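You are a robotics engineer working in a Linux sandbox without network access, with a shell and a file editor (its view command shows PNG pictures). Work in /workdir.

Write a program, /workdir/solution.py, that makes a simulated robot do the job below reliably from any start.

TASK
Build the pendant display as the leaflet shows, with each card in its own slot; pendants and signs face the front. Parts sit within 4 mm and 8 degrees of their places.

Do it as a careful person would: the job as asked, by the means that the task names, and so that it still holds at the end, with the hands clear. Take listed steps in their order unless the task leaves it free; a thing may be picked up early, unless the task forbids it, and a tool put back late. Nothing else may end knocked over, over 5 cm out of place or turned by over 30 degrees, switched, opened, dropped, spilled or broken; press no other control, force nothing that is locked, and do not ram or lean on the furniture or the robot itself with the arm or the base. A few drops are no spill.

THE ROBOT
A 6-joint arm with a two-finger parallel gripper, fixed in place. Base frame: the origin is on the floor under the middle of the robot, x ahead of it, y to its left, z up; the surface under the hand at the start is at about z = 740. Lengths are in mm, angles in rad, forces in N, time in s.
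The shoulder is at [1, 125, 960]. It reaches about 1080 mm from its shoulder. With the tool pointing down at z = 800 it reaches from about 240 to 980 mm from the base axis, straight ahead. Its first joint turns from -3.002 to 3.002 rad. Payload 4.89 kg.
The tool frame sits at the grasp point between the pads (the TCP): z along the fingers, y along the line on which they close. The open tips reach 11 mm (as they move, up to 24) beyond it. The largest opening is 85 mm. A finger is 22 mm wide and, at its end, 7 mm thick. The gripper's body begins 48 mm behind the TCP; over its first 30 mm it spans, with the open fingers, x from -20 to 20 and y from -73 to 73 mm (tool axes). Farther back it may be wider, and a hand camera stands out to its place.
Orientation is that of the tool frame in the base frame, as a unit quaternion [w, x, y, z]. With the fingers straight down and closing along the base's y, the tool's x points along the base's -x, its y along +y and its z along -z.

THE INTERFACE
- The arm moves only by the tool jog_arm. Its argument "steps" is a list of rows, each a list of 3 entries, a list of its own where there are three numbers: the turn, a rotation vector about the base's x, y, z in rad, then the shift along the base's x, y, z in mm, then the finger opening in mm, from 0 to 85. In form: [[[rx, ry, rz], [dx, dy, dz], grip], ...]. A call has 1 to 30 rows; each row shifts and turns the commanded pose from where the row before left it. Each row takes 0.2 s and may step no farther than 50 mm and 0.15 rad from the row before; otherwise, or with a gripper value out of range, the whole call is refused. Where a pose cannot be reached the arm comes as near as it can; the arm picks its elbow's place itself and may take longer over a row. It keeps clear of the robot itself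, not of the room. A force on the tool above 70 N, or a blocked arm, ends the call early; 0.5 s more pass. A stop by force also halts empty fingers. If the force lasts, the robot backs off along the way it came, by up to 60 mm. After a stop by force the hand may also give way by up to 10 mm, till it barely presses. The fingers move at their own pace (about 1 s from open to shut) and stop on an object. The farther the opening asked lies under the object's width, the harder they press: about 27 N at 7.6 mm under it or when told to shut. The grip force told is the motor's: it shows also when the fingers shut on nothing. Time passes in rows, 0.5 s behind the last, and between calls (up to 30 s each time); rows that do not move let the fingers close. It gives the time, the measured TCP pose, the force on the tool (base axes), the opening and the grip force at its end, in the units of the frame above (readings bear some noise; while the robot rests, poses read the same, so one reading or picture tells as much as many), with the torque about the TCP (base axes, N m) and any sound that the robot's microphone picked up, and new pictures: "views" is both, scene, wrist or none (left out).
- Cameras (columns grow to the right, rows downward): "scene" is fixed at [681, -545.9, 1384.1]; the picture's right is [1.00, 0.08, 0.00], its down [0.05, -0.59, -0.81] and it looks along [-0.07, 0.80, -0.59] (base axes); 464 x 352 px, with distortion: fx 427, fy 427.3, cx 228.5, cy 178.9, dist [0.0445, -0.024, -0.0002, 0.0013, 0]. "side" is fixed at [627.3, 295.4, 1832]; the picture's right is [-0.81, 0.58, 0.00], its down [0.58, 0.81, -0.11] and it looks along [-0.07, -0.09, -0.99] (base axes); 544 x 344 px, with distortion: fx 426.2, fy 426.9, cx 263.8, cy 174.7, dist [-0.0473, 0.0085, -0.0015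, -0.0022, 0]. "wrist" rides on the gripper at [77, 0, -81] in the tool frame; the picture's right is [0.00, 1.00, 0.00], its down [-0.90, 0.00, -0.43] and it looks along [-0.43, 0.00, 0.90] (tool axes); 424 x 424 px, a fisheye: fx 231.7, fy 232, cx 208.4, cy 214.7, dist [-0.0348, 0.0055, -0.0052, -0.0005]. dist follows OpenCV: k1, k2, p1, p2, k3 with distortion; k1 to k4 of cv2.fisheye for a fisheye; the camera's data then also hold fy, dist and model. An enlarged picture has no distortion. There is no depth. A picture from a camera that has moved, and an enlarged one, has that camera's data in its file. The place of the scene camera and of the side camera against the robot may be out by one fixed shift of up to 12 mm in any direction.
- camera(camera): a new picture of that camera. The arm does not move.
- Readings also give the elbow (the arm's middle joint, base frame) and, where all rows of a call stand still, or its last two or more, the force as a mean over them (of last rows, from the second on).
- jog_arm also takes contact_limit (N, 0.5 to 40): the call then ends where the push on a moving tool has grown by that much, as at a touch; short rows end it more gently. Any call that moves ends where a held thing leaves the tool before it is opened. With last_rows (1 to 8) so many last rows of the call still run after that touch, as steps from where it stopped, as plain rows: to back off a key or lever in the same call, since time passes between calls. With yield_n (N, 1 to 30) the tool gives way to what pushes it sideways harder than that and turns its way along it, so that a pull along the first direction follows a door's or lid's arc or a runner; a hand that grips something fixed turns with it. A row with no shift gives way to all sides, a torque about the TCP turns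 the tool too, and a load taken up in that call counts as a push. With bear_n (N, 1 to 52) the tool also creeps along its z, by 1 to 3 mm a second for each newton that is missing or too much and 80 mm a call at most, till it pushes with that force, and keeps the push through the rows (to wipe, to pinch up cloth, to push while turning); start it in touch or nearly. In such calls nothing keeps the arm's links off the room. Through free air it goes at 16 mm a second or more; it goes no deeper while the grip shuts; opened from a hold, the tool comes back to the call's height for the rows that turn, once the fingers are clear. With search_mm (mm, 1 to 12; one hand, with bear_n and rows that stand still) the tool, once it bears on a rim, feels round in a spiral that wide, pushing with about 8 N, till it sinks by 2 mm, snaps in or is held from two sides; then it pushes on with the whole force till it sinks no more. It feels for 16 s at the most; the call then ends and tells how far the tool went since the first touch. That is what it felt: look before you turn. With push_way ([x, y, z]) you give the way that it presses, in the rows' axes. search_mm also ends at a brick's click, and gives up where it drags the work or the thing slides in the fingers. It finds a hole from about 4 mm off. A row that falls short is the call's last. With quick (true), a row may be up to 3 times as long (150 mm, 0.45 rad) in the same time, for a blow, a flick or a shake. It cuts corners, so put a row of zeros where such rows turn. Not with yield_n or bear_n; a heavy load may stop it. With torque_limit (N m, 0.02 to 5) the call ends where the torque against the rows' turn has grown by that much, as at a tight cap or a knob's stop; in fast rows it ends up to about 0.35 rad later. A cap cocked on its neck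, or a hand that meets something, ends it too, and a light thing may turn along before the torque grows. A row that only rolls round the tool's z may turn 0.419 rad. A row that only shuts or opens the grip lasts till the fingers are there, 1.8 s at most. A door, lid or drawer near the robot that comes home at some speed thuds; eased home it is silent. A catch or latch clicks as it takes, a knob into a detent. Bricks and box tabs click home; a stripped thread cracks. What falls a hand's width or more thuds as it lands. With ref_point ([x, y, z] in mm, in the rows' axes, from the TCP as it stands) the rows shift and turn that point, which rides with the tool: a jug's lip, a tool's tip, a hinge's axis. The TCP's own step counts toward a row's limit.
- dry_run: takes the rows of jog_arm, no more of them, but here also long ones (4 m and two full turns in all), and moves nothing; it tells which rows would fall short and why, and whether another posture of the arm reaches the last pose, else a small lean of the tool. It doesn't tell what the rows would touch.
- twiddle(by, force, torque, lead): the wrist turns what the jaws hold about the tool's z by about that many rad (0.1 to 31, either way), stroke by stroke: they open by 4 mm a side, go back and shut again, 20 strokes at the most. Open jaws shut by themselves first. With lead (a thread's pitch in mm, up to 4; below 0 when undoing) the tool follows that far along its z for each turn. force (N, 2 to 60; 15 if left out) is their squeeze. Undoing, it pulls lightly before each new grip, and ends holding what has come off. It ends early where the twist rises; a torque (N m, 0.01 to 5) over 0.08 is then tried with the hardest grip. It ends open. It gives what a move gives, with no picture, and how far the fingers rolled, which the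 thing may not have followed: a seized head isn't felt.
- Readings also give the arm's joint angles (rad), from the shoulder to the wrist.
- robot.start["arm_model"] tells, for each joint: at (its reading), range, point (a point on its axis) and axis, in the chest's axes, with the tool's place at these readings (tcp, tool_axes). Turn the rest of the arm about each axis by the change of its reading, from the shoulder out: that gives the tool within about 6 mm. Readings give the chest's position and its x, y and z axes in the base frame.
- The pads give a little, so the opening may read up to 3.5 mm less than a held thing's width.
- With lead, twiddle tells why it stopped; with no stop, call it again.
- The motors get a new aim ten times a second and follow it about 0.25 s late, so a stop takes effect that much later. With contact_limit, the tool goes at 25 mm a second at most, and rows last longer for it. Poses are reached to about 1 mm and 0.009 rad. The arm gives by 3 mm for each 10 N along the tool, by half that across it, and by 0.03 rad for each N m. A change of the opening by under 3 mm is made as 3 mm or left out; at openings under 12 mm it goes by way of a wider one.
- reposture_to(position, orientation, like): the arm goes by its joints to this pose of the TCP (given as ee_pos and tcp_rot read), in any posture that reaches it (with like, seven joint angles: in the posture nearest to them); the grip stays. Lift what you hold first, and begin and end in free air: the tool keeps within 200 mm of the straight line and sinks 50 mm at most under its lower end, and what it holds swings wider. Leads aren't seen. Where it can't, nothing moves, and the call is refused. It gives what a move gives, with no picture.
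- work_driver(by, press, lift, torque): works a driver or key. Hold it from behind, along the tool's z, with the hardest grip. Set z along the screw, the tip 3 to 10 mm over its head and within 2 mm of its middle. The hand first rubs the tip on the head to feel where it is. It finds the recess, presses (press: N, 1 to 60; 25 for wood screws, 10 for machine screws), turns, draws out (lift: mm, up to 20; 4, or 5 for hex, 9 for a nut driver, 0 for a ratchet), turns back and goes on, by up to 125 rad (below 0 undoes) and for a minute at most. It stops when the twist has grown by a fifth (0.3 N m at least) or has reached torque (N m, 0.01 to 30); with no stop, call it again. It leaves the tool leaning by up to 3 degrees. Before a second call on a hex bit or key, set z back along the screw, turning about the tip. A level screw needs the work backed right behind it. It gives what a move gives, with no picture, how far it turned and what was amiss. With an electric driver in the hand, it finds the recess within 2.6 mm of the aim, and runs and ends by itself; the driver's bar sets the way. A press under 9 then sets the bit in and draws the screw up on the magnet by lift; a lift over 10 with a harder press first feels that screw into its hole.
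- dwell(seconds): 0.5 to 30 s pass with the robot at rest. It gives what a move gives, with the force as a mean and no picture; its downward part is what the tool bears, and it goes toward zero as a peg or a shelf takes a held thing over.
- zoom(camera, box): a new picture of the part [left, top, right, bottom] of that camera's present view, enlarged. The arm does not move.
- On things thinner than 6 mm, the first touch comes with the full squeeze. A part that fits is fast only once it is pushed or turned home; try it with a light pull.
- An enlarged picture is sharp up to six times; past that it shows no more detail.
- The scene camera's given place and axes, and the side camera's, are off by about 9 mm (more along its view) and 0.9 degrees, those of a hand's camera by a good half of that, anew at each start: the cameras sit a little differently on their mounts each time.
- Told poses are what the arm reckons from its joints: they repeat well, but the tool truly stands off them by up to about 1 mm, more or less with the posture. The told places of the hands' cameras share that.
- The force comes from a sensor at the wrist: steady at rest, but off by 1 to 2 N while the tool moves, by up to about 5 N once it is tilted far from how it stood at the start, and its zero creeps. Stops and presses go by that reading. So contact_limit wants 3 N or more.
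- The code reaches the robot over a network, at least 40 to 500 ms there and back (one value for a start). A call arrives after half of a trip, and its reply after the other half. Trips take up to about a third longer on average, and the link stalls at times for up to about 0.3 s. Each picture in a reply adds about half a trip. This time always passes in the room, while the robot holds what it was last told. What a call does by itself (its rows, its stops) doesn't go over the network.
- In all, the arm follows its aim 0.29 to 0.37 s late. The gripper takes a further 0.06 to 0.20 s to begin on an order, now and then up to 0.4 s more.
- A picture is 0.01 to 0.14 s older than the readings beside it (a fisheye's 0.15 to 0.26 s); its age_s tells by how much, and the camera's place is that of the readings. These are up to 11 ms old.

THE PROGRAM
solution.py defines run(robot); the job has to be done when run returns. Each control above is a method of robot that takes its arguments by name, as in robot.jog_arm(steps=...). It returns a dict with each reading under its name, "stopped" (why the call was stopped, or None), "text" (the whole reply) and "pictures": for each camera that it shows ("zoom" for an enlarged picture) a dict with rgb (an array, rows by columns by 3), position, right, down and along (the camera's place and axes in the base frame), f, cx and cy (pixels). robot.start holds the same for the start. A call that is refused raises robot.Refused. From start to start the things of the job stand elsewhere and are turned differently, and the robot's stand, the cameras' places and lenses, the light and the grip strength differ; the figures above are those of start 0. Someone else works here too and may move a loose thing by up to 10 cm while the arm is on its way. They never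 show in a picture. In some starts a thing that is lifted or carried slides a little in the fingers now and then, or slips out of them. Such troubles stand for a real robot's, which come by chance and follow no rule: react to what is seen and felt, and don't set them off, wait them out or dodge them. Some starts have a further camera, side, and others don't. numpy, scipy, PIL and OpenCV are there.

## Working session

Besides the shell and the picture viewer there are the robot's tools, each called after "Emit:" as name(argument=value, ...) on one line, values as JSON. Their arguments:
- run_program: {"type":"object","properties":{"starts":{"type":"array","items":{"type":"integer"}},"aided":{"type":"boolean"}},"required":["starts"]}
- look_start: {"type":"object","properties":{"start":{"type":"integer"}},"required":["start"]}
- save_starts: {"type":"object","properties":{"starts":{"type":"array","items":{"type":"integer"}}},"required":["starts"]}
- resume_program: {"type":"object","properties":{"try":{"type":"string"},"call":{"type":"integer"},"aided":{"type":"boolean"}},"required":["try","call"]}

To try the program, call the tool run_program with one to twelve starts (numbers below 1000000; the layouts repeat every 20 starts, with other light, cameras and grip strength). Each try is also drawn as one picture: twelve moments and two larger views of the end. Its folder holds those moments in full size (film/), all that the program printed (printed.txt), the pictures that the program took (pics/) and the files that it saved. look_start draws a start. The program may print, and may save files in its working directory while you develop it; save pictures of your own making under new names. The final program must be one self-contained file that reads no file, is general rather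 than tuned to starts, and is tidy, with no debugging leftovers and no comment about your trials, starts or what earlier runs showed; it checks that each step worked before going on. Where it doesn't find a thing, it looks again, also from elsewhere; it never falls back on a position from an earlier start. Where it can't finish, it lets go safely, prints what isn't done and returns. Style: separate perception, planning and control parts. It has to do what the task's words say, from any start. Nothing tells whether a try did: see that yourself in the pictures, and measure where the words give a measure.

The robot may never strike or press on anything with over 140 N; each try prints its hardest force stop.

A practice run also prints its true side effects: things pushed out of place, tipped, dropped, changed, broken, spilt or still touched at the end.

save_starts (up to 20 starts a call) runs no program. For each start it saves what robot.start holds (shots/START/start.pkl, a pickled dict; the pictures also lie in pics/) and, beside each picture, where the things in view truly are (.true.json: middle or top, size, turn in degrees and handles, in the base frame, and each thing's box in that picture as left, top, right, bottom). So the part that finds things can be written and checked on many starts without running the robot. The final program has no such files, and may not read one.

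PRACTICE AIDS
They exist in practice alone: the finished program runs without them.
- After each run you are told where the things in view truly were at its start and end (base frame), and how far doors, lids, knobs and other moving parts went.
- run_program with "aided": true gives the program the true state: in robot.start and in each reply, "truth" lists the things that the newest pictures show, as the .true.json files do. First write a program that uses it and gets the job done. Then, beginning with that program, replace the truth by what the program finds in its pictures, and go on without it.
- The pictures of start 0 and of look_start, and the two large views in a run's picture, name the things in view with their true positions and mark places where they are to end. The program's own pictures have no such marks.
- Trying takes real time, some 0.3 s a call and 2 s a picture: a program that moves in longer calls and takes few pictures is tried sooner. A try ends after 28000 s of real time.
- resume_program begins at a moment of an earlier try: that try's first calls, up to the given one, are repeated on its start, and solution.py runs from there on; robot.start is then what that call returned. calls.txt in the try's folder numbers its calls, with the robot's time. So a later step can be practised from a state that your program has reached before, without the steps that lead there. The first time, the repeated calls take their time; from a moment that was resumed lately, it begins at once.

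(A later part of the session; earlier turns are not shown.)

```bash
cd /workdir; cat src/30_vision.py src/35_finding.py
```

```text
# ======================================================================
# Perception: pictures, and fitting the models' edges to them
# ======================================================================

class View:
    """One picture with its camera. mount is how the camera truly sits against its told place."""

    def __init__(self, picture, mount=None, opening=None):
        self.rgb = np.asarray(picture["rgb"], np.float32)
        axes = np.array([picture["right"], picture["down"], picture["along"]], float).T
        self.told = pose(picture["position"], turn_of(axes))
        self.mount = np.eye(4) if mount is None else mount
        self.focal = np.array([picture["f"], picture.get("fy", picture["f"])], float)
        self.centre = np.array([picture["cx"], picture["cy"]]) - 0.5
        self.dist = np.array(picture.get("dist", np.zeros(5)), float)
        self.fisheye = picture.get("model") == "fisheye"
        self.size = np.array(self.rgb.shape[1::-1])
        self.smooth = cv2.GaussianBlur(self.rgb, (0, 0), 0.7)
        self.floor = 0.25 * np.percentile(self.rgb.mean(2), 80) + 4
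        self.free = self.field_of_view(opening)

    @property
    def camera(self):
        return self.told @ self.mount

    @property
    def tool(self):
        return self.told @ inverse(CAMERA_IN_TOOL)

    def lens(self, points):
        """Pixels of points given in the camera's frame."""
        flat, depth, k = points[..., :2], points[..., 2:], self.dist
        if self.fisheye:
            radius = np.linalg.norm(flat, axis=-1, keepdims=True) + 1e-9
            angle = np.minimum(np.arctan2(radius, depth), 1.4)
            square = angle ** 2
            flat = flat / radius * angle * (1 + square * (k[0] + square * (k[1] + square * (k[2] + square * k[3]))))
        else:
            flat = flat / np.maximum(depth, 1.0)
            if k.any():
                square = np.minimum((flat ** 2).sum(-1, keepdims=True), 1.0)
                flat = flat * (1 + square * (k[0] + square * k[1]))
        return self.centre + self.focal * flat

    def project(self, points):
        return self.lens(apply(inverse(self.camera), points))

    def field_of_view(self, opening, margin=1.0):
        """The pixels that show the room, not the lens's rim or the gripper with a margin in mm round it."""
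        free = np.zeros(self.rgb.shape[:2], np.uint8)
        free[2:-2, 2:-2] = 1
        if self.fisheye:
            rows, columns = np.indices(free.shape)
            free[np.hypot(columns - self.centre[0], rows - self.centre[1]) > 0.98 * self.focal[0]] = 0
        if opening is not None:
            boxes = np.concatenate([finger_boxes(opening), [box(22, 46, (-100, -46))]])
            grown = 1 + margin / np.linalg.norm(boxes[:, :3, :3], axis=1)
            boxes[:, :3, :3] *= grown[:, None]
            self.paint(free, inverse(CAMERA_IN_TOOL @ self.mount) @ boxes, 0)
        return free.astype(bool)

    def paint(self, image, boxes, value):
        """Fills the outlines of boxes that are given in the camera's frame."""
        for corners in corners_of(boxes):
            points = np.concatenate([(corners[:, None] * part + corners[None] * (1 - part)).reshape(-1, 3)
                                     for part in (0.25, 0.5)])
            pixels = np.clip(self.lens(points), -9999, 9999).round().astype(np.int32)
            cv2.fillConvexPoly(image, cv2.convexHull(pixels), value)

    def shows(self, pixels):
        whole = np.clip(np.rint(pixels), 0, self.size - 1).astype(int)
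        return self.free[whole[..., 1], whole[..., 0]]

    def hidden(self, points, bodies):
        """Which points lie behind one of the bodies."""
        return rays_hit(self.camera[:3, 3], points, boxes_of(bodies))

    def edges(self):
        return edge_field(self.smooth, self.floor) * self.free[..., None]

    def table_colour(self):
        """The colour of the table, which is the least red of the large surfaces."""
        colours = self.smooth[self.free & (self.smooth[..., 1] > 0.5 * self.floor)] + 2
        redness = colours[:, 0] / colours[:, 1]
        low, high = np.percentile(redness, (5, 30))
        return np.median(colours[(redness >= low) & (redness <= high)], 0)

    def sample(self, pixels, image=None):
        pixels = pixels.astype(np.float32)
        image = self.smooth if image is None else image
        return cv2.remap(image, pixels[..., 0], pixels[..., 1], cv2.INTER_LINEAR, borderMode=cv2.BORDER_REPLICATE)


class Trace:
    """The edge points of one body that one picture should show."""

    def __init__(self, view, body, scene):
        self.view, self.body, shape = view, body, body.shape
        sight = unit(shape.points - apply(inverse(body.pose), view.camera[:3, 3]))
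        across = np.cross(shape.tangents, sight)
        points = shape.points + unit(across) * shape.radii[:, None]
        keep = view.shows(view.project(apply(body.pose, points))) & (np.linalg.norm(across, axis=1) > 0.2)
        raised = points + shape.depths[:, None] * UP
        keep[keep] = ~view.hidden(apply(body.pose, raised[keep]), [body] + [b for b in scene if b is not body])
        self.points, self.tangents = points[keep], shape.tangents[keep]

    def linearise(self):
        """Pixels, edge normals, and how the edges move along these with the body's and the camera's pose."""
        view = self.view
        relative = inverse(view.camera) @ self.body.pose
        seen = apply(relative, self.points)
        self.pixels = view.lens(seen)
        slopes = np.stack([(view.lens(seen + 0.1 * e) - self.pixels) / 0.1 for e in np.eye(3)], -1)
        along = unit(np.einsum("nij,nj->ni", slopes, self.tangents @ relative[:3, :3].T))
        self.normals = along[:, ::-1] * [-1, 1]
        pull = np.einsum("ni,nij->nj", self.normals, slopes)
        self.scale = np.linalg.norm(pull, axis=1)
        own = pull @ relative[:3, :3]
        self.by_body = np.hstack([own, np.cross(self.points, own)])
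        self.by_camera = -np.hstack([pull, np.cross(seen, pull)])

    def profiles(self, reach):
        """Edge contrast at each whole pixel within reach along the normals."""
        steps = np.arange(-reach - 1, reach + 2)[None, :, None]
        line = self.pixels[:, None] + steps * self.normals[:, None]
        along = self.normals[:, None, ::-1] * [1, -1]
        colours = np.mean([self.view.sample(line + t * along) for t in (-2.4, -1.2, 0, 1.2, 2.4)], 0)
        slope = np.linalg.norm(colours[:, 2:] - colours[:, :-2], axis=2)
        return slope * self.view.shows(line[:, 1:-1]), colours[:, 1:-1].mean(2) + self.view.floor

    def match(self, blur):
        """For each point the offset of the likeliest edge in the picture, and how distinct that is."""
        spread = np.maximum(blur * self.scale, 1.2)[:, None]
        reach = int(min(2.5 * spread.max(), 40)) + 1
        slope, level = self.profiles(reach)
        left, mid, right = slope[:, :-2], slope[:, 1:-1], slope[:, 2:]
        offsets = np.arange(1 - reach, reach) + 0.5 * (left - right) / np.minimum(left + right - 2 * mid, -1e-6)
        strength = distinct(mid / level[:, 1:-1]) * (mid >= left) * (mid > right)
        best = np.arange(len(mid)), (strength * np.exp(-0.5 * np.minimum((offsets / spread) ** 2, 60))).argmax(1)
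        self.offsets, self.spread = np.clip(offsets[best], -reach, reach), spread[:, 0]
        self.strength = strength[best]


def distinct(contrast):
    return contrast ** 2 / (contrast ** 2 + 0.1 ** 2)


def edge_field(colours, floor):
    """At each pixel the doubled direction across the edge there, as long as that edge is distinct."""
    across, down = (cv2.Sobel(colours, cv2.CV_32F, *way, scale=0.25) for way in ((1, 0), (0, 1)))
    xx, yy, xy = (across ** 2).sum(2), (down ** 2).sum(2), (across * down).sum(2)
    return np.dstack([xx - yy, 2 * xy]) / (xx + yy + (0.1 * (colours.mean(2) + floor)) ** 2)[..., None]


def doubled(normals):
    x, y = normals[..., 0], normals[..., 1]
    return np.stack([x * x - y * y, 2 * x * y], -1)


def search(views, body, scene, spans, cell):
    """Tries a grid of moves up to spans (six numbers, own axes) about the body's middle and takes the best."""
    size = (body.shape.high - body.shape.low) / 2
    strides = cell / np.r_[1, 1, 1, [np.hypot(size[i - 1], size[i - 2]) for i in range(3)]]
    moves = np.array(list(itertools.product(*(np.arange(-n, n + 1) for n in np.rint(spans / strides))))) * strides
    turns = Rotation.from_rotvec(moves[:, 3:]).as_matrix()
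    scores = -0.5 * ((moves / np.maximum(spans, 1e-9)) ** 2).sum(1)
    for view in views:
        trace = Trace(view, body, scene)
        if not len(trace.points):
            continue
        trace.linearise()
        field = cv2.GaussianBlur(view.edges, (0, 0), max(0.4 * cell * np.median(trace.scale), 0.5))
        points = (trace.points - body.shape.middle) @ turns.transpose(0, 2, 1) + moves[:, None, :3]
        pixels = view.project(apply(body.pose, points + body.shape.middle))
        scores += np.einsum("kni,ni->k", view.sample(pixels, field), doubled(trace.normals))
    best = moves[scores.argmax()]
    body.pose = body.pose @ pose(body.shape.middle + best[:3], best[3:]) @ shift(*-body.shape.middle)


def support(views, body, scene):
    """The share of a body's edge points that the pictures bear out, of those that they should show."""
    found = []
    for view in views:
        trace = Trace(view, body, scene)
        if len(trace.points):
            trace.linearise()
            trace.match(0.3)
            found.extend(trace.strength * (np.abs(trace.offsets) < trace.spread))
    return sum(found) / (len(found) + 5)


def refine(views, freedom, scene=(), blurs=(1.5, 1.0, 0.7, 0.5, 0.35, 0.3), mount_freedom=None):
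    """Moves bodies onto the pictures' edges, and gives how far each has been moved.

    freedom maps each body to how far it is likely to be off (six numbers, its own axes).
    With mount_freedom the camera's seat is fitted as well, and each arm pose may be off a little.
    """
    bodies = list(freedom)
    scene = bodies + [b for b in scene if b not in freedom]
    priors = [freedom[b] for b in bodies]
    stands = [] if mount_freedom is None else list(views)
    if stands:
        priors += [mount_freedom] + [(0.2, 0.2, 0.2, 5e-4, 5e-4, 5e-4)] * len(stands)
    weights = 1 / np.maximum(np.concatenate(priors), 1e-7) ** 2
    moved = np.zeros(len(weights))
    for blur in blurs:
        traces = [t for t in (Trace(v, b, scene) for v in views for b in bodies) if len(t.points)]
        for _ in range(2):
            normal, right = np.diag(weights), -weights * moved
            for trace in traces:
                trace.linearise()
                trace.match(blur)
                trust = trace.strength * np.maximum(1 - (trace.offsets / (2.2 * trace.spread)) ** 2, 0) ** 2
                trust = trust / (1.0 + (0.2 * trace.scale) ** 2)
                rows = np.zeros((len(trust), len(priors), 6))
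                rows[:, bodies.index(trace.body)] = trace.by_body
                if stands:
                    rows[:, len(bodies)] = rows[:, len(bodies) + 1 + stands.index(trace.view)] = trace.by_camera
                rows = rows.reshape(len(trust), -1)
                normal += rows.T @ (rows * trust[:, None])
                right += rows.T @ (trust * trace.offsets)
            step = np.linalg.solve(normal, right)
            moved += step
            step = step.reshape(-1, 6)
            for body, change in zip(bodies, step):
                body.pose = body.pose @ pose(change[:3], change[3:])
            for view in stands:
                change = step[len(bodies)] + step[len(bodies) + 1 + stands.index(view)]
                view.mount = view.mount @ pose(change[:3], change[3:])
    return moved.reshape(-1, 6)


# ======================================================================
# Perception: finding things on the table, and telling the cards apart
# ======================================================================

# Colours against the table's: log of red over green, log of blue over green, log of brightness.
MATERIALS = {"table": (0.03, 0.0, 0.05), "dark": (0.77, -0.8, -0.35), "pale": (0.51, -0.32, 0.25),
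             "cream": (0.41, -0.18, 0.62), "red": (1.25, -0.45, -0.8), "paper": (0.29, 0.15, 0.85),
             "yellow": (0.5, -1.5, 0.4)}


def tints(colours, reference):
    red, green, blue = np.moveaxis(np.log((colours + 2) / reference), -1, 0)
    return np.stack([red - green, blue - green, green], -1)


def materials(colours, reference):
    """How likely each of the materials is for these colours."""
    misses = (tints(colours, reference)[..., None, :] - np.float32(list(MATERIALS.values()))) / (0.13, 0.35, 0.33)
    likely = np.exp(-0.5 * (misses ** 2).sum(-1))
    return likely / (likely.sum(-1, keepdims=True) + 0.003)


def spots(xs, ys, z):
    return np.array([(x, y, z) for x in np.atleast_1d(xs) for y in np.atleast_1d(ys)], float)


def face_spots(xs, heights, y):
    return spots(xs, heights, y)[:, [0, 2, 1]]


def border(x, y, z):
    """Points round a level rectangle."""
    return np.r_[spots(np.linspace(-0.9, 0.9, 7) * x, (-y, y), z), spots((-x, x), np.linspace(-0.9, 0.9, 7) * y, z)]


def outline(x, y, z, ends=7):
    """The clues that a level rectangle gives: edges along x, and edges along y."""
    return [("along", spots(np.linspace(-0.9, 0.9, 9) * x, (-y, y), z)),
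            ("across", spots((-x, x), np.linspace(-0.8, 0.8, ends) * y, z))]


def board_clues(shape, material):
    x, y, z = shape.high
    return outline(x, y, z) + [(material, border(x - 8, y - 8, z)), ("table", border(x + 22, y + 22, z))]


def rail_clues(half, height):
    return outline(140, half, height, 2)[:1] + outline(120, half, height, 2)[1:] + [
        ("cream", spots(np.linspace(-112, 112, 9), (4.5 - half, half - 4.5), height)),
        ("dark", spots((-135, -125), (4 - half, half - 4), height)),
        ("dark", spots((125, 135), (4 - half, half - 4), height))]


def sheet_spots(xs, heights):
    return apply(LEAFLET_LEAN, face_spots(xs, heights, 0))


BASE_CLUES = board_clues(BASE, "dark")
TRAY_CLUES = board_clues(TRAY, "pale cream")
RACK_CLUES = board_clues(RACK, "pale cream")
LEAFLET_CLUES = [("along", sheet_spots(np.linspace(-200, 200, 15), 0)),
                 ("paper", sheet_spots(np.linspace(-200, 200, 9), 10)),
                 ("paper", sheet_spots((-203, 203), (10, 50, 100))),
                 ("table", spots(np.linspace(-200, 200, 9), -12, 0))]


class TopView:
    """Pictures laid flat on level planes, where things are looked for by their clues: edges and materials."""

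    CELL, MARGIN = 3.0, 80

    def __init__(self, views, centre, reach):
        self.views, self.count = views, 2 * round(reach / self.CELL)
        ticks = (np.arange(self.count + 2 * self.MARGIN) - self.count // 2 - self.MARGIN) * self.CELL
        self.grid = np.stack(np.meshgrid(ticks, ticks), -1) + centre[:2]
        self.places = self.grid[self.MARGIN:-self.MARGIN, self.MARGIN:-self.MARGIN]
        self.layers = {}

    def layer(self, height):
        """Edges and materials at that height, taken mostly from the pictures that look down most steeply."""
        height = round(height)
        if height not in self.layers:
            points = np.dstack([self.grid, np.full(self.grid.shape[:2], height)])
            total, weights = 0, 1e-3
            for view in self.views:
                pixels = view.project(points)
                colours = view.sample(pixels)
                weight = (view.shows(pixels) * unit(view.camera[:3, 3] - points)[..., 2] ** 8)[..., None]
                clues = np.dstack([edge_field(colours, view.floor), materials(colours, view.table_colour)])
                total, weights = total + weight * clues, weights + weight
            maps = cv2.GaussianBlur(np.float32(total / weights), (0, 0), 0.7)
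            self.layers[height] = dict(zip(["straight", "slanting", *MATERIALS], cv2.split(maps)))
        return self.layers[height]

    def evidence(self, clue, height, direction):
        layer = self.layer(height)
        if clue in ("along", "across"):
            angle = 2 * direction + (np.pi if clue == "along" else 0)
            return cv2.addWeighted(layer["straight"], np.cos(angle), layer["slanting"], np.sin(angle), 0)
        return sum(layer[name] for name in clue.split())

    def find(self, clues, floor, directions, wanted=1):
        """The likeliest poses, with their scores, for a thing that stands at the height floor."""
        best, turned = np.zeros((2, self.count, self.count), np.float32)
        for direction in directions:
            score = np.ones_like(best)
            for clue, points in clues:
                total = np.zeros_like(best)
                cells = np.rint(apply(spin(z=direction), points)[:, :2] / self.CELL).astype(int) + self.MARGIN
                for height in np.unique(points[:, 2]):
                    image = self.evidence(clue, floor + height, direction)
                    for column, row in cells[points[:, 2] == height]:
                        total += image[row:row + self.count, column:column + self.count]
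                score *= np.maximum(total / len(points), 0) + 0.05
            turned[score > best] = direction
            best = np.maximum(best, score)
        found = []
        for _ in range(wanted):
            at = np.unravel_index(best.argmax(), best.shape)
            found.append((best[at] ** (1 / len(clues)), level((*self.places[at], floor), turned[at])))
            best[np.linalg.norm(self.places - self.places[at], axis=2) < 20] = 0
        return found


HALF_TURN = np.arange(0, 180, 2) * DEG
FULL_TURN = np.arange(0, 360, 3) * DEG


def resting(body, shove, sink, lean, turn):
    """Six numbers in the body's own axes: this much along the table and up, this much tilt and turn."""
    upness = np.abs(body.pose[2, :3]) > 0.7
    return np.r_[np.where(upness, sink, shove), np.where(upness, turn, lean)]


def freedom_of(body):
    """How far a thing at rest may be off, once it is roughly found; flat things may lean in their slots."""
    freedom = resting(body, 2.0, 0.3, 0.002, 0.02)
    if body.shape in (CARD, NAMEPLATE, HEADER):
        freedom[3] = 0.05
    return freedom


def locate(views, body, scene, reach=0.0):
    """Fits a thing at rest that is within reach of where it is thought to be, and gives its support."""
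    if reach:
        turn = min(0.12, 1.2 * reach / body.shape.high[0])
        search(views, body, scene, resting(body, reach, 0, 0, turn), max(1.0, reach / 7))
    refine(views, {body: freedom_of(body)}, scene)
    return support(views, body, scene)


def best_of(views, guesses, scene, reach=0.0):
    """Of several guesses for one thing, the one that fits best, with its support."""
    return max(((locate(views, guess, scene, reach), guess) for guess in guesses), key=lambda fit: fit[0])


def calibrate(views, base):
    """Finds how the camera sits on the hand, from pictures of the base from several sides. Gives that mount."""
    corners, seen = BASE.corners[1::2], []
    for view in views:
        fits = []
        for turn in (0, np.pi):
            guess = base.at(base.pose @ spin(z=turn))
            search([view], guess, (), np.array([28, 28, 16, 0, 0, 0.05]), 4.0)
            search([view], guess, (), np.array([4, 4, 8, 0.025, 0.015, 0.015]), 2.0)
            refine([view], {guess: (5, 5, 5, 0.02, 0.02, 0.02)}, blurs=(2.5, 2, 1.5, 1, 0.7, 0.5))
            fits.append((support([view], guess, ()), guess.pose))
        seen.append(fits)
    side = np.argmax([sum(fits[i][0] for fits in seen) for i in (0, 1)])
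    seen = [fits[side][1] for fits in seen]

    def misses(x):
        mount, points = pose(x[:3], x[3:6]), apply(level(x[6:9], x[9]), corners)
        errors = [v.lens(apply(inverse(v.told @ mount), points)) - v.project(apply(frame, corners))
                  for v, frame in zip(views, seen)]
        return np.r_[np.ravel(errors), x[:3] / 8, x[3:6] / 0.015]

    x = least_squares(misses, np.r_[np.zeros(6), seen[0][:3, 3], heading(seen[0])], loss="soft_l1").x
    base.pose = level(x[6:9], x[9])
    return adjust_mount(views, pose(x[:3], x[3:6]), base, ())


def adjust_mount(views, mount, base, scene):
    """Improves a roughly known mount on the edges of the base, and gives it."""
    for view in views:
        view.mount = mount
    moved = refine(views, {base: (2, 2, 2, 1e-4, 1e-4, 0.01)}, scene, (2.5, 2, 1.5, 1, 0.7, 0.5, 0.35, 0.3),
                   mount_freedom=(3, 3, 3, 0.008, 0.008, 0.008))
    mount = mount @ pose(moved[1, :3], moved[1, 3:])
    for view in views:
        view.mount = mount
    return mount


def find_rails(views, top, scene, table, wanted):
    """The rails that stand or lie on the table or on one of the boards."""
    fits = []
    for floor in (table, table + BOARD):
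        for half, height, roll in ((12, 18, np.eye(4)), (9, 24, shift(0, 9, 12) @ spin(x=np.pi / 2))):
            for _, frame in top.find(rail_clues(half, height), floor, HALF_TURN, wanted + 2):
                rail = Body("rail", RAIL, frame @ roll)
                below = rays_hit(rail.middle, rail.middle - [[0, 0, 20]], boxes_of(scene), skin=-4)[0]
                if (below or floor == table) and clearance(rail.boxes, boxes_of(scene)) > -8:
                    fits.append((locate(views, rail, scene, 6), rail))
    rails = []
    for fit, rail in sorted(fits, key=lambda pair: -pair[0]):
        note("rail?", round(fit, 2), rail.middle.round(), rail.pose[2, 2].round(1))  # dev
        if fit > 0.5 and len(rails) < wanted and clearance(rail.boxes, boxes_of(scene + rails)) > -3:
            rails.append(rail)
    return rails


CARD_TINTS = {"black": (0.42, 0.05, -2.1), "teal": (-1.5, 0.1, -0.3), "white": (0.35, -0.04, 0.45)}
BLUE, ORANGE, BRASS = (-0.3, 0.8, -0.8), (0.9, -1.8, -0.4), (0.67, -2.4, -0.1)


def colour_at(view, body, points):
    return np.median(view.sample(view.project(apply(body.pose, points))[None])[0], 0)


def card_misfits(view, card, reference):
    """How badly a card's face fits each name, by the card's colour and by its pendant's middle and flanks."""
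    def misfit(seen, wanted):
        return np.linalg.norm((seen - wanted) * (1, 0.5, 0.6))

    ground, middle, flanks = (tints(colour_at(view, card, points), reference) for points in (
        face_spots((-16, -13, 13, 16), (48, 53), -1), face_spots((-1, 1), (29, 31, 33), -3), face_spots((-7, 7), 31, -3)))
    pendants = {"ring": (ground, flanks), "round": (BLUE, BLUE), "diamond": (ORANGE, ORANGE), "bar": (BRASS, ground)}
    return {f"{colour} {pendant} card": misfit(ground, tint) + misfit(middle, centre) + 0.5 * misfit(flanks, sides)
            for colour, tint in CARD_TINTS.items() for pendant, (centre, sides) in pendants.items()}


def name_cards(view, cards, reference):
    """Gives each card its name, using every name once. Tells how many were not each card's first choice."""
    table = [card_misfits(view, card, reference) for card in cards]
    names, costs = list(table[0]), np.array([list(row.values()) for row in table])
    choices = linear_sum_assignment(costs)[1]
    for card, choice in zip(cards, choices):
        card.name = names[choice]
    return int((choices != costs.argmin(1)).sum())
```

```bash
cd /workdir; cat src/37_hunting.py src/40_planning.py src/45_grasps.py src/50_control.py
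```

```text
# ======================================================================
# Perception: finding a part that has fallen, whichever way it lies
# ======================================================================

PART_TINTS = {"side": [MATERIALS["dark"]], "rail": [MATERIALS["cream"], MATERIALS["dark"]],
              "header": [MATERIALS["red"], MATERIALS["paper"]],
              "nameplate": [BRASS, (0.5, -1.2, 0.6), (0.4, -0.3, -1.4)],
              "black": [(0.2, 0.2, -1.5)], "teal": [CARD_TINTS["teal"]], "white": [(0.35, -0.04, 0.6)]}


def strange_clues(view, part, scene):
    """Per pixel, what the known things don't explain: the edges, and how much the colour is the part's."""
    def likeness(seen):
        misses = (seen[..., None, :] - np.array(PART_TINTS[part.name.split()[0]])) / (0.28, 0.6, 0.6)
        return np.exp(-0.5 * (misses ** 2).sum(-1)).max(-1)

    seen, labels = tints(view.smooth, view.table_colour), np.zeros(view.free.shape, np.uint8)
    scene = sorted(scene, key=lambda body: body.corners[:, 2].max() * (body.shape is not LEAFLET))
    for number, body in enumerate(scene):
        view.paint(labels, inverse(view.camera) @ body.boxes, number + 1)
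    expected = np.zeros((len(scene) + 1, 3))
    for number in np.unique(labels[view.free & (labels > 0)]):
        expected[number] = np.median(seen[view.free & (labels == number)], 0)
    change = seen - expected[labels]
    change[..., 2] *= np.where(change[..., 2] < 0, 0.4, 1.0)
    known = np.maximum(np.exp(-0.5 * ((change / (0.15, 0.3, 0.22)) ** 2).sum(-1)), 0.9 * likeness(expected)[labels])
    own = likeness(seen)
    weight = np.array([1] + [0.3 if body.shape is LEAFLET else 1 for body in scene])[labels] * view.free
    weight *= cv2.morphologyEx(labels, cv2.MORPH_GRADIENT, np.ones((3, 3), np.uint8)) == 0
    return np.float32(view.edges * weight[..., None]), np.float32((own * (1 - 0.9 * known) - 0.3 * (1 - own)) * weight)


class Room:
    """How far each spot near a place is from the known things; inside them, that is below zero."""

    CELL = 4.0

    def __init__(self, boxes, place, reach, table):
        self.origin = np.array([place[0] - reach, place[1] - reach, table - 5 * self.CELL])
        self.size = np.ceil(np.array([2 * reach, 2 * reach, 240]) / self.CELL).astype(int)
        spots = np.float32(np.moveaxis(np.indices(self.size), 0, -1) * self.CELL + self.origin)
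        self.gaps = np.minimum(spots[..., 2] - table, 20)
        for solid, corners in zip(boxes, corners_of(boxes)):
            near = tuple(map(slice, self.cells(corners.min(0) - 20), self.cells(corners.max(0) + 20) + 1))
            half = np.linalg.norm(solid[:3, :3], axis=0)
            gaps = ((np.abs(apply(inverse(solid), spots[near])) - 1) * half).max(-1)
            self.gaps[near] = np.minimum(self.gaps[near], gaps)

    def cells(self, points):
        return np.clip(np.rint((points - self.origin) / self.CELL), 0, self.size - 1).astype(int)

    def oddness(self, points):
        """How far each set of points is from resting on something: sunk into it, or afloat."""
        gaps = self.gaps[tuple(np.moveaxis(self.cells(points), -1, 0))]
        return 0.3 * np.maximum(-gaps - 2, 0).mean(1) + 0.02 * np.maximum(gaps.min(1) - 6, 0)


class Hunt:
    """A search by many guesses, each of which climbs towards what the pictures show."""

    def __init__(self, views, part, scene, table, spread):
        self.views, self.part, self.table, self.spread, shape = views, part, table, spread, part.shape
        self.clues = [strange_clues(view, part, scene) for view in views]
        self.room = Room(boxes_of(scene), part.middle, 2.5 * spread + 150, table)
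        self.random = np.random.default_rng(0)
        self.half = (shape.high - shape.low) / 2
        inner = self.random.uniform(shape.low, shape.high, (400, 3))
        inside = np.any([(np.abs(apply(inverse(b), inner)) < 1).all(1) for b in shape.boxes], 0)
        order = self.random.permutation(np.flatnonzero((shape.depths == 0) & (shape.radii == 0)))
        self.inner, self.rims = inner[inside] - shape.middle, shape.points[order] - shape.middle
        self.tangents = shape.tangents[order]

    def rate(self, turns, middles, count, cell):
        """How well each guess fits, going by that many points on its edges and in its body."""
        points = np.r_[self.inner[:count], self.rims[:count], self.rims[:count] + self.tangents[:count]]
        faces = self.half.prod() / self.half
        clues = []
        for view, images in zip(self.views, self.clues):
            scale = view.focal[0] / np.linalg.norm(view.camera[:3, 3] - middles.mean(0))
            clues.append([cv2.GaussianBlur(image, (0, 0), max(0.5 * cell * scale, 0.5)) for image in images])
        scores = []
        for first in range(0, len(turns), 10000):
            axes, places = turns[first:first + 10000], middles[first:first + 10000]
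            spots, score = points @ axes.transpose(0, 2, 1) + places[:, None], 0
            for view, (edges, colour) in zip(self.views, clues):
                inner, rims, ahead = np.split(view.lens(np.float32(apply(inverse(view.camera), spots))), 3, 1)
                area = np.abs(np.einsum("ni,nij->nj", unit(places - view.camera[:3, 3]), axes)) @ faces / faces.max()
                score += view.sample(inner, colour).mean(1) * np.sqrt(area)
                score -= (view.sample(rims, edges) * doubled(unit(ahead - rims))).sum(2).mean(1) * (1.5 + cell / 3)
            scores.append(score / len(self.views) - self.room.oddness(spots[:, :2 * count]))
        return np.concatenate(scores)

    def guesses(self, count):
        """Poses in which the part may have come to rest, near where it was last."""
        def mostly(usual, chance, other):
            return np.where(self.random.random(count) < chance, usual, other)

        anyhow = self.random.uniform(-np.pi, np.pi, (3, count))
        angles = [mostly(self.random.normal(heading(self.part.pose), 0.4, count), 0.6, anyhow[0]),
                  mostly(mostly(0, 0.5, self.random.normal(0, 0.2, count)), 0.9, anyhow[1] / 2),
                  mostly(self.random.integers(4, size=count) * np.pi / 2, 0.6, anyhow[2])]
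        turns = Rotation.from_euler("ZYX", np.transpose(angles)).as_matrix()
        middles = self.random.normal(self.part.middle, self.spread, (count, 3))
        lowest = (turns[:, 2] @ (self.part.shape.corners - self.part.shape.middle).T).min(1)
        middles[:, 2] = self.table - lowest + mostly(mostly(0, 0.5, BOARD), 0.8, self.random.uniform(0, 100, count))
        return turns, middles

    def climb(self, turns, middles, cell, tries=30):
        """Replaces each guess by the best of some near it. Gives the new guesses and their scores."""
        levers = np.hypot(np.roll(self.half, 1), np.roll(self.half, 2))
        moves = self.random.normal(0, cell, (len(turns), tries, 6)) / np.r_[0.7, 0.7, 0.7, 0.7 * levers]
        moves *= self.random.random(moves.shape) < 0.4
        moves[:, 0] = 0
        places = (middles[:, None] + moves[..., :3] @ turns.transpose(0, 2, 1)).reshape(-1, 3)
        axes = np.repeat(turns, tries, 0) @ Rotation.from_rotvec(moves[..., 3:].reshape(-1, 3)).as_matrix()
        scores = self.rate(axes, places, 48, cell).reshape(-1, tries)
        best = scores.argmax(1) + np.arange(len(turns)) * tries
        return axes[best], places[best], scores.max(1)

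    def run(self):
        """The likeliest poses with their scores, the best first."""
        turns, middles = self.guesses(200000)
        for count, keep in ((8, 20000), (40, 400)):
            best = np.argsort(-self.rate(turns, middles, count, 8))[:keep]
            turns, middles = turns[best], middles[best]
        for cell, keep in ((8, 300), (6, 200), (5, 150), (4, 100), (3, 60), (2, 40), (1.5, 30), (1, 30)):
            for _ in range(3):
                turns, middles, scores = self.climb(turns, middles, cell)
            best = np.argsort(-scores)[:keep]
            turns, middles, scores = turns[best], middles[best], scores[best]
        found = []
        for score, turn, middle in zip(scores, turns, middles):
            guess = self.part.at(pose(middle, turn_of(turn)) @ shift(*-self.part.shape.middle))
            if all(guess.distance_to(other.pose) > 8 for _, other in found):
                found.append((score, guess))
        return found

# ======================================================================
# Planning: what the arm can reach, and how it gets there untouched
# ======================================================================

class Chain:
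    """The arm's kinematics, from the model that the robot gives of itself."""

    def __init__(self, start):
        model = start["arm_model"]
        chest = pose(start["chest position"], turn_of(np.array(start["chest axes"]).T))
        self.live = [i for i, axis in enumerate(model["axis"]) if np.any(axis)]
        self.zero, self.range = np.array(model["at"])[self.live], np.array(model["range"])[self.live]
        self.points = apply(chest, np.array(model["point"])[self.live])
        self.axes = unit(np.array(model["axis"])[self.live] @ chest[:3, :3].T)
        self.tool = chest @ pose(model["tcp"], turn_of(np.array(model["tool_axes"]).T))

    def forward(self, joints):
        """The tool's pose, and each joint's point and axis."""
        frame, points, axes = np.eye(4), [], []
        for point, axis, angle in zip(self.points, self.axes, joints - self.zero):
            points.append(apply(frame, point))
            axes.append(frame[:3, :3] @ axis)
            link = pose(turn=axis * angle)
            link[:3, 3] = point - link[:3, :3] @ point
            frame = frame @ link
        return frame @ self.tool, np.array(points), np.array(axes)

    def solve(self, target, joints):
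        """The joint angles for a pose that lie next to the given ones, limits aside; None if there are none."""
        for _ in range(30):
            tool, points, axes = self.forward(joints)
            error = step_between(tool, target) * [1, 1, 1, 300, 300, 300]
            if np.abs(error).max() < 1:
                return joints
            slopes = np.hstack([np.cross(axes, tool[:3, 3] - points), axes * 300]).T
            change = np.linalg.solve(slopes.T @ slopes + 25 * np.eye(len(joints)), slopes.T @ error)
            joints = joints + change / max(1, np.abs(change).max() / 0.4)
        return None

    def allows(self, joints, spare=0.06):
        """Whether these angles keep off the joints' ends, a stretched elbow and a flat wrist."""
        return (joints is not None and (joints > self.range[:, 0] + spare).all()
                and (joints < self.range[:, 1] - spare).all() and joints[2] > 0.3 and np.sin(joints[4]) > 0.3)

    def posture(self, target):
        """The angles with which the arm reaches a pose in its usual posture, or None."""
        seed = self.zero.copy()
        seed[0] += wrap(np.arctan2(target[1, 3], target[0, 3]) - np.arctan2(self.tool[1, 3], self.tool[0, 3]))
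        seed[-1] += turn_of(inverse(self.forward(seed)[0]) @ target)[2]
        joints = self.solve(target, seed)
        if joints is not None:
            joints[-1] = wrap(joints[-1])
        return joints if self.allows(joints, 0.1) else None

    def wrist_boxes(self, joints):
        return np.array([shift(*point) @ box(58, 58, 62) for point in self.forward(joints)[1][3:5]])


def tool_pose(position, direction, pitch=0.0):
    """The tool pointing down with its camera looking that way; pitch raises the camera's gaze."""
    return level(position, direction) @ spin(y=-pitch) @ POINTING_DOWN


def gaze(target, direction, slant, distance, low=0.0):
    """The tool's pose from which the camera sees a point, slanted from the vertical and low in its picture."""
    tool = tool_pose((0, 0, 0), direction, slant + low - 25.4 * DEG)
    sight = (level((0, 0, 0), direction) @ spin(y=-slant))[:3, 2]
    return shift(*(target + sight * distance - (tool @ CAMERA_IN_TOOL)[:3, 3])) @ tool


def facing(tool):
    """The direction that the camera looks in, seen from above."""
    return np.arctan2(-tool[0, 1], tool[1, 1])


def line(start, end, stride=40.0):
    """Evenly spaced poses on the straight way between two poses, without the first."""
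    step = step_between(start, end)
    count = int(np.ceil(max(np.linalg.norm(step[:3]) / stride, np.linalg.norm(step[3:]) / 0.12, 0.1)))
    return [stepped(start, step * (i + 1) / count) for i in range(count)]


def swing(start, end, turn):
    """Poses from start to end on which the tool turns about the vertical by turn; it starts and ends slowly."""
    rest = step_between(spin(z=turn) @ start, end)[3:]
    way = end[:3, 3] - start[:3, 3]
    count = int(np.ceil(1.5 * max(np.linalg.norm(way) / 45, (abs(turn) + np.linalg.norm(rest)) / 0.14, 0.1)))
    poses = []
    for part in (np.arange(count) + 1) / count:
        part = part * part * (3 - 2 * part)
        frame = spin(z=turn * (part - 1)) @ spin(*rest * part) @ spin(z=turn) @ start
        frame[:3, 3] = start[:3, 3] + way * part
        poses.append(frame)
    return poses


def sweep_clearance(poses, moving, obstacles):
    """The least gap between boxes that ride with the tool through these poses and the obstacles."""
    return clearance((np.array(poses)[:, None] @ moving).reshape(-1, 4, 4), obstacles)


def plan_route(chain, joints, start, end, moving, obstacles):
    """Up, across and down again, as low as leaves room above everything. None if there is no such way."""
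    near = wrap(facing(end) - facing(start))
    wanted = min(18, max(sweep_clearance([start, end], moving, obstacles) - 3, 2))
    for turn in (near, near - np.copysign(2 * np.pi, near)):
        for height in np.arange(min(start[2, 3], end[2, 3]), TABLE_HEIGHT + 520, 15):
            first, last = (shift(z=max(height - frame[2, 3], 0)) @ frame for frame in (start, end))
            across = swing(first, last, turn)
            dense = [p for a, b in zip([first] + across, across) for p in line(a, b, 15)]
            short = np.linalg.norm(step_between(start, end) * [1, 1, 0, 150, 150, 150]) < 25
            if sweep_clearance(dense, moving, obstacles) < (wanted if short else 18):
                continue
            route = line(start, first) + across + line(last, end)
            angles, fine = joints, True
            for frame in route:
                angles = chain.solve(frame, angles)
                fine = chain.allows(angles, 0.02)
                if not fine or clearance(chain.wrist_boxes(angles), obstacles) < 5:
                    break
            else:
                return route
            if not fine:
                break
    return None



SPARE = 12.0        # how much wider than a part the fingers open
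HOVER = 45.0        # how far over its grip the hand stops to look


def plumb(part):
    """The pose that a part takes when upright fingers close on it: what leans in a slot is set straight."""
    if part.pose[2, 2] < 0.95:
        return part.pose
    return level(apply(part.pose, (0, 0, SOCKET / 2)), heading(part.pose)) @ shift(z=-SOCKET / 2)


def grip_width(part):
    return np.ptp(part.shape.corners @ (part.pose[:3, :3].T @ np.cross(UP, part.pose[:3, 0])))


def grip_choices(part):
    """Where the fingertips may go, each with a cost: along the part, below its top, and which way round."""
    if part.shape is SIDE:
        return [(0, 20, 86, 0), (2, 20, 86, np.pi)]
    if part.shape is RAIL:
        return [(abs(x) / 40 + (13 - bite) / 2, x, bite, way) for x in (0, -30, 30, -60, 60, -90, 90, -122, 122)
                for bite in (13, 9, 5) for way in (0, np.pi)]
    if part.shape is HEADER:
        return [(0, -25, 16, 0), (0, 25, 16, np.pi)]
    return [(0, 0, 12 if part.shape is CARD else 8, way) for way in (0, np.pi)]


def grasps_of(part):
    """The tool's poses in the part's frame, with their costs."""
    stand = part.at(plumb(part))
    top = level((*stand.middle[:2], stand.corners[:, 2].max()), heading(stand.pose))
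    back = shift(z=-fingertip(grip_width(stand)))
    return [(cost + abs(pitch) / 6, inverse(stand.pose) @ top @ tool_pose((x, 0, -bite), way, pitch * DEG) @ back)
            for cost, x, bite, way in grip_choices(part) for pitch in (0, -10, 10, -20, 20)]


def plan_grasp(chain, world, part, goals):
    """The best way to take a part so that it can be set down at one of the goals: (grasp, goal), or None."""
    width, obstacles = grip_width(part.at(plumb(part))), world.obstacles([part])
    hands = np.concatenate([hand_boxes(width + SPARE), finger_boxes(width)])
    ceiling = max(body.corners[:, 2].max() for body in world.bodies([world.leaflet])) + 20

    def room(frame, grasp):
        tool = frame @ grasp
        rise = max(ceiling - part.at(frame).corners[:, 2].min(), HOVER)
        postures = [chain.posture(shift(z=z) @ tool) for z in (0, min(rise, 100))]
        if any(joints is None for joints in postures):
            return -99
        return min(sweep_clearance([tool] + line(tool, shift(z=rise) @ tool, 12), hands, obstacles),
                   clearance(chain.wrist_boxes(postures[0]), obstacles))

    best, least = None, np.inf
    choices = [(cost + extra, grasp, goal) for cost, grasp in grasps_of(part) for extra, goal in goals]
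    for cost, grasp, goal in sorted(choices, key=lambda choice: choice[0]):
        if cost >= least:
            break
        gap = clearance(grasp @ hand_boxes(width + SPARE), part.shape.boxes)
        gap = gap if gap < 0.5 else min(gap + 2, room(plumb(part), grasp))
        gap = gap if gap < 0.5 else min(gap, room(goal, grasp))
        if gap >= 0.5 and cost + 2 * max(3 - gap, 0) < least:
            best, least = (grasp, goal), cost + 2 * max(3 - gap, 0)
    return best


# ======================================================================
# Control: the robot's calls, in terms of poses
# ======================================================================

PLAY = np.array([0.8, 0.8, 0.8, 0.006, 0.006, 0.006])   # how far the arm may rest from its aim


class Trouble(Exception):
    """A step did not go as planned."""


class Slip(Trouble):
    """The held part has left the fingers."""


class Arm:
    """Moves the tool through poses and takes pictures with the hand's camera."""

    def __init__(self, robot):
        self.robot, self.reading = robot, robot.start
        self.chain = Chain(robot.start)
        self.grip = min(robot.start["opening"], 85.0)
        self.mount, self.bias = np.eye(4), np.zeros(6)
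        self.held_width = 0.0
        self.wide = self.view(robot.start["pictures"]["wrist"])
        self.aim = self.tool

    @property
    def read_tool(self):
        w, x, y, z = self.reading["tcp_rot"]
        return pose(self.reading["ee_pos"], Rotation.from_quat([x, y, z, w]).as_rotvec())

    @property
    def tool(self):
        """The tool's pose, in keeping with the camera places that the pictures tell."""
        return stepped(self.read_tool, self.bias)

    @property
    def joints(self):
        return np.array(self.reading["joint angles"])[self.chain.live]

    @property
    def opening(self):
        return float(np.clip(max(self.reading["opening"], self.held_width), 0, 85))

    @property
    def force(self):
        return np.array(self.reading["force"])

    def follow(self, poses, rest=1, **options):
        """Goes through the poses; gives the reason if the robot stopped on the way."""
        rows, last = [], self.aim
        for frame in list(poses) + [poses[-1]] * rest:
            step = step_between(last, frame)
            rows.append([step[3:].tolist(), step[:3].tolist(), float(self.grip)])
            last = frame
        for first in range(0, len(rows), 30):
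            self.reading = self.robot.jog_arm(steps=rows[first:first + 30], **options)
            if self.reading["stopped"]:
                note("STOP", self.reading["stopped"][:58], self.force)  # dev
                self.aim = self.stopped_aim(self.aim, last)
                if "left the tool" in self.reading["stopped"]:
                    raise Slip("the part slipped out of the fingers")
                return self.reading["stopped"]
        self.aim = last
        error = step_between(last, self.tool)
        if np.linalg.norm(self.force) < 3:
            self.aim = stepped(last, error - np.clip(error, -PLAY, PLAY))
        return None

    def stopped_aim(self, start, end):
        """After a touch the robot's aim stays on the line it was following; after other stops it is the tool."""
        if "on the row's line" not in self.reading["stopped"]:
            return self.tool
        way = step_between(start, end)
        return stepped(start, way * (step_between(start, self.tool)[:3] @ way[:3]) / (way[:3] @ way[:3] + 1e-9))

    def feel_to(self, goal, stride, limit):
        """Goes straight to a pose, and stops where the tool is pushed back."""
        return self.follow(line(self.aim, goal, stride), contact_limit=limit)

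        self.grip = opening
        return self.follow([self.aim], rest=2)

    def view(self, picture):
        view = View(picture, self.mount, self.opening)
        self.bias = step_between(self.read_tool, view.tool)
        return view

    def photo(self):
        """The hand camera's whole picture."""
        return self.view(self.robot.camera(camera="wrist")["pictures"]["wrist"])

    def close_up(self, points):
        """An enlarged picture of the part of the view that holds these points."""
        pixels = self.wide.lens(apply(inverse(self.tool @ CAMERA_IN_TOOL @ self.mount), points))
        pixels = np.clip(pixels, 0, self.wide.size)
        low, high = pixels.min(0), pixels.max(0)
        half = np.clip((high - low).max() / 2 + 8, 36, 125)
        middle = np.clip((low + high) / 2, half, self.wide.size - half)
        frame = [float(v) for v in np.r_[middle - half, middle + half]]
        return self.view(self.robot.zoom(camera="wrist", box=frame)["pictures"]["zoom"])
```

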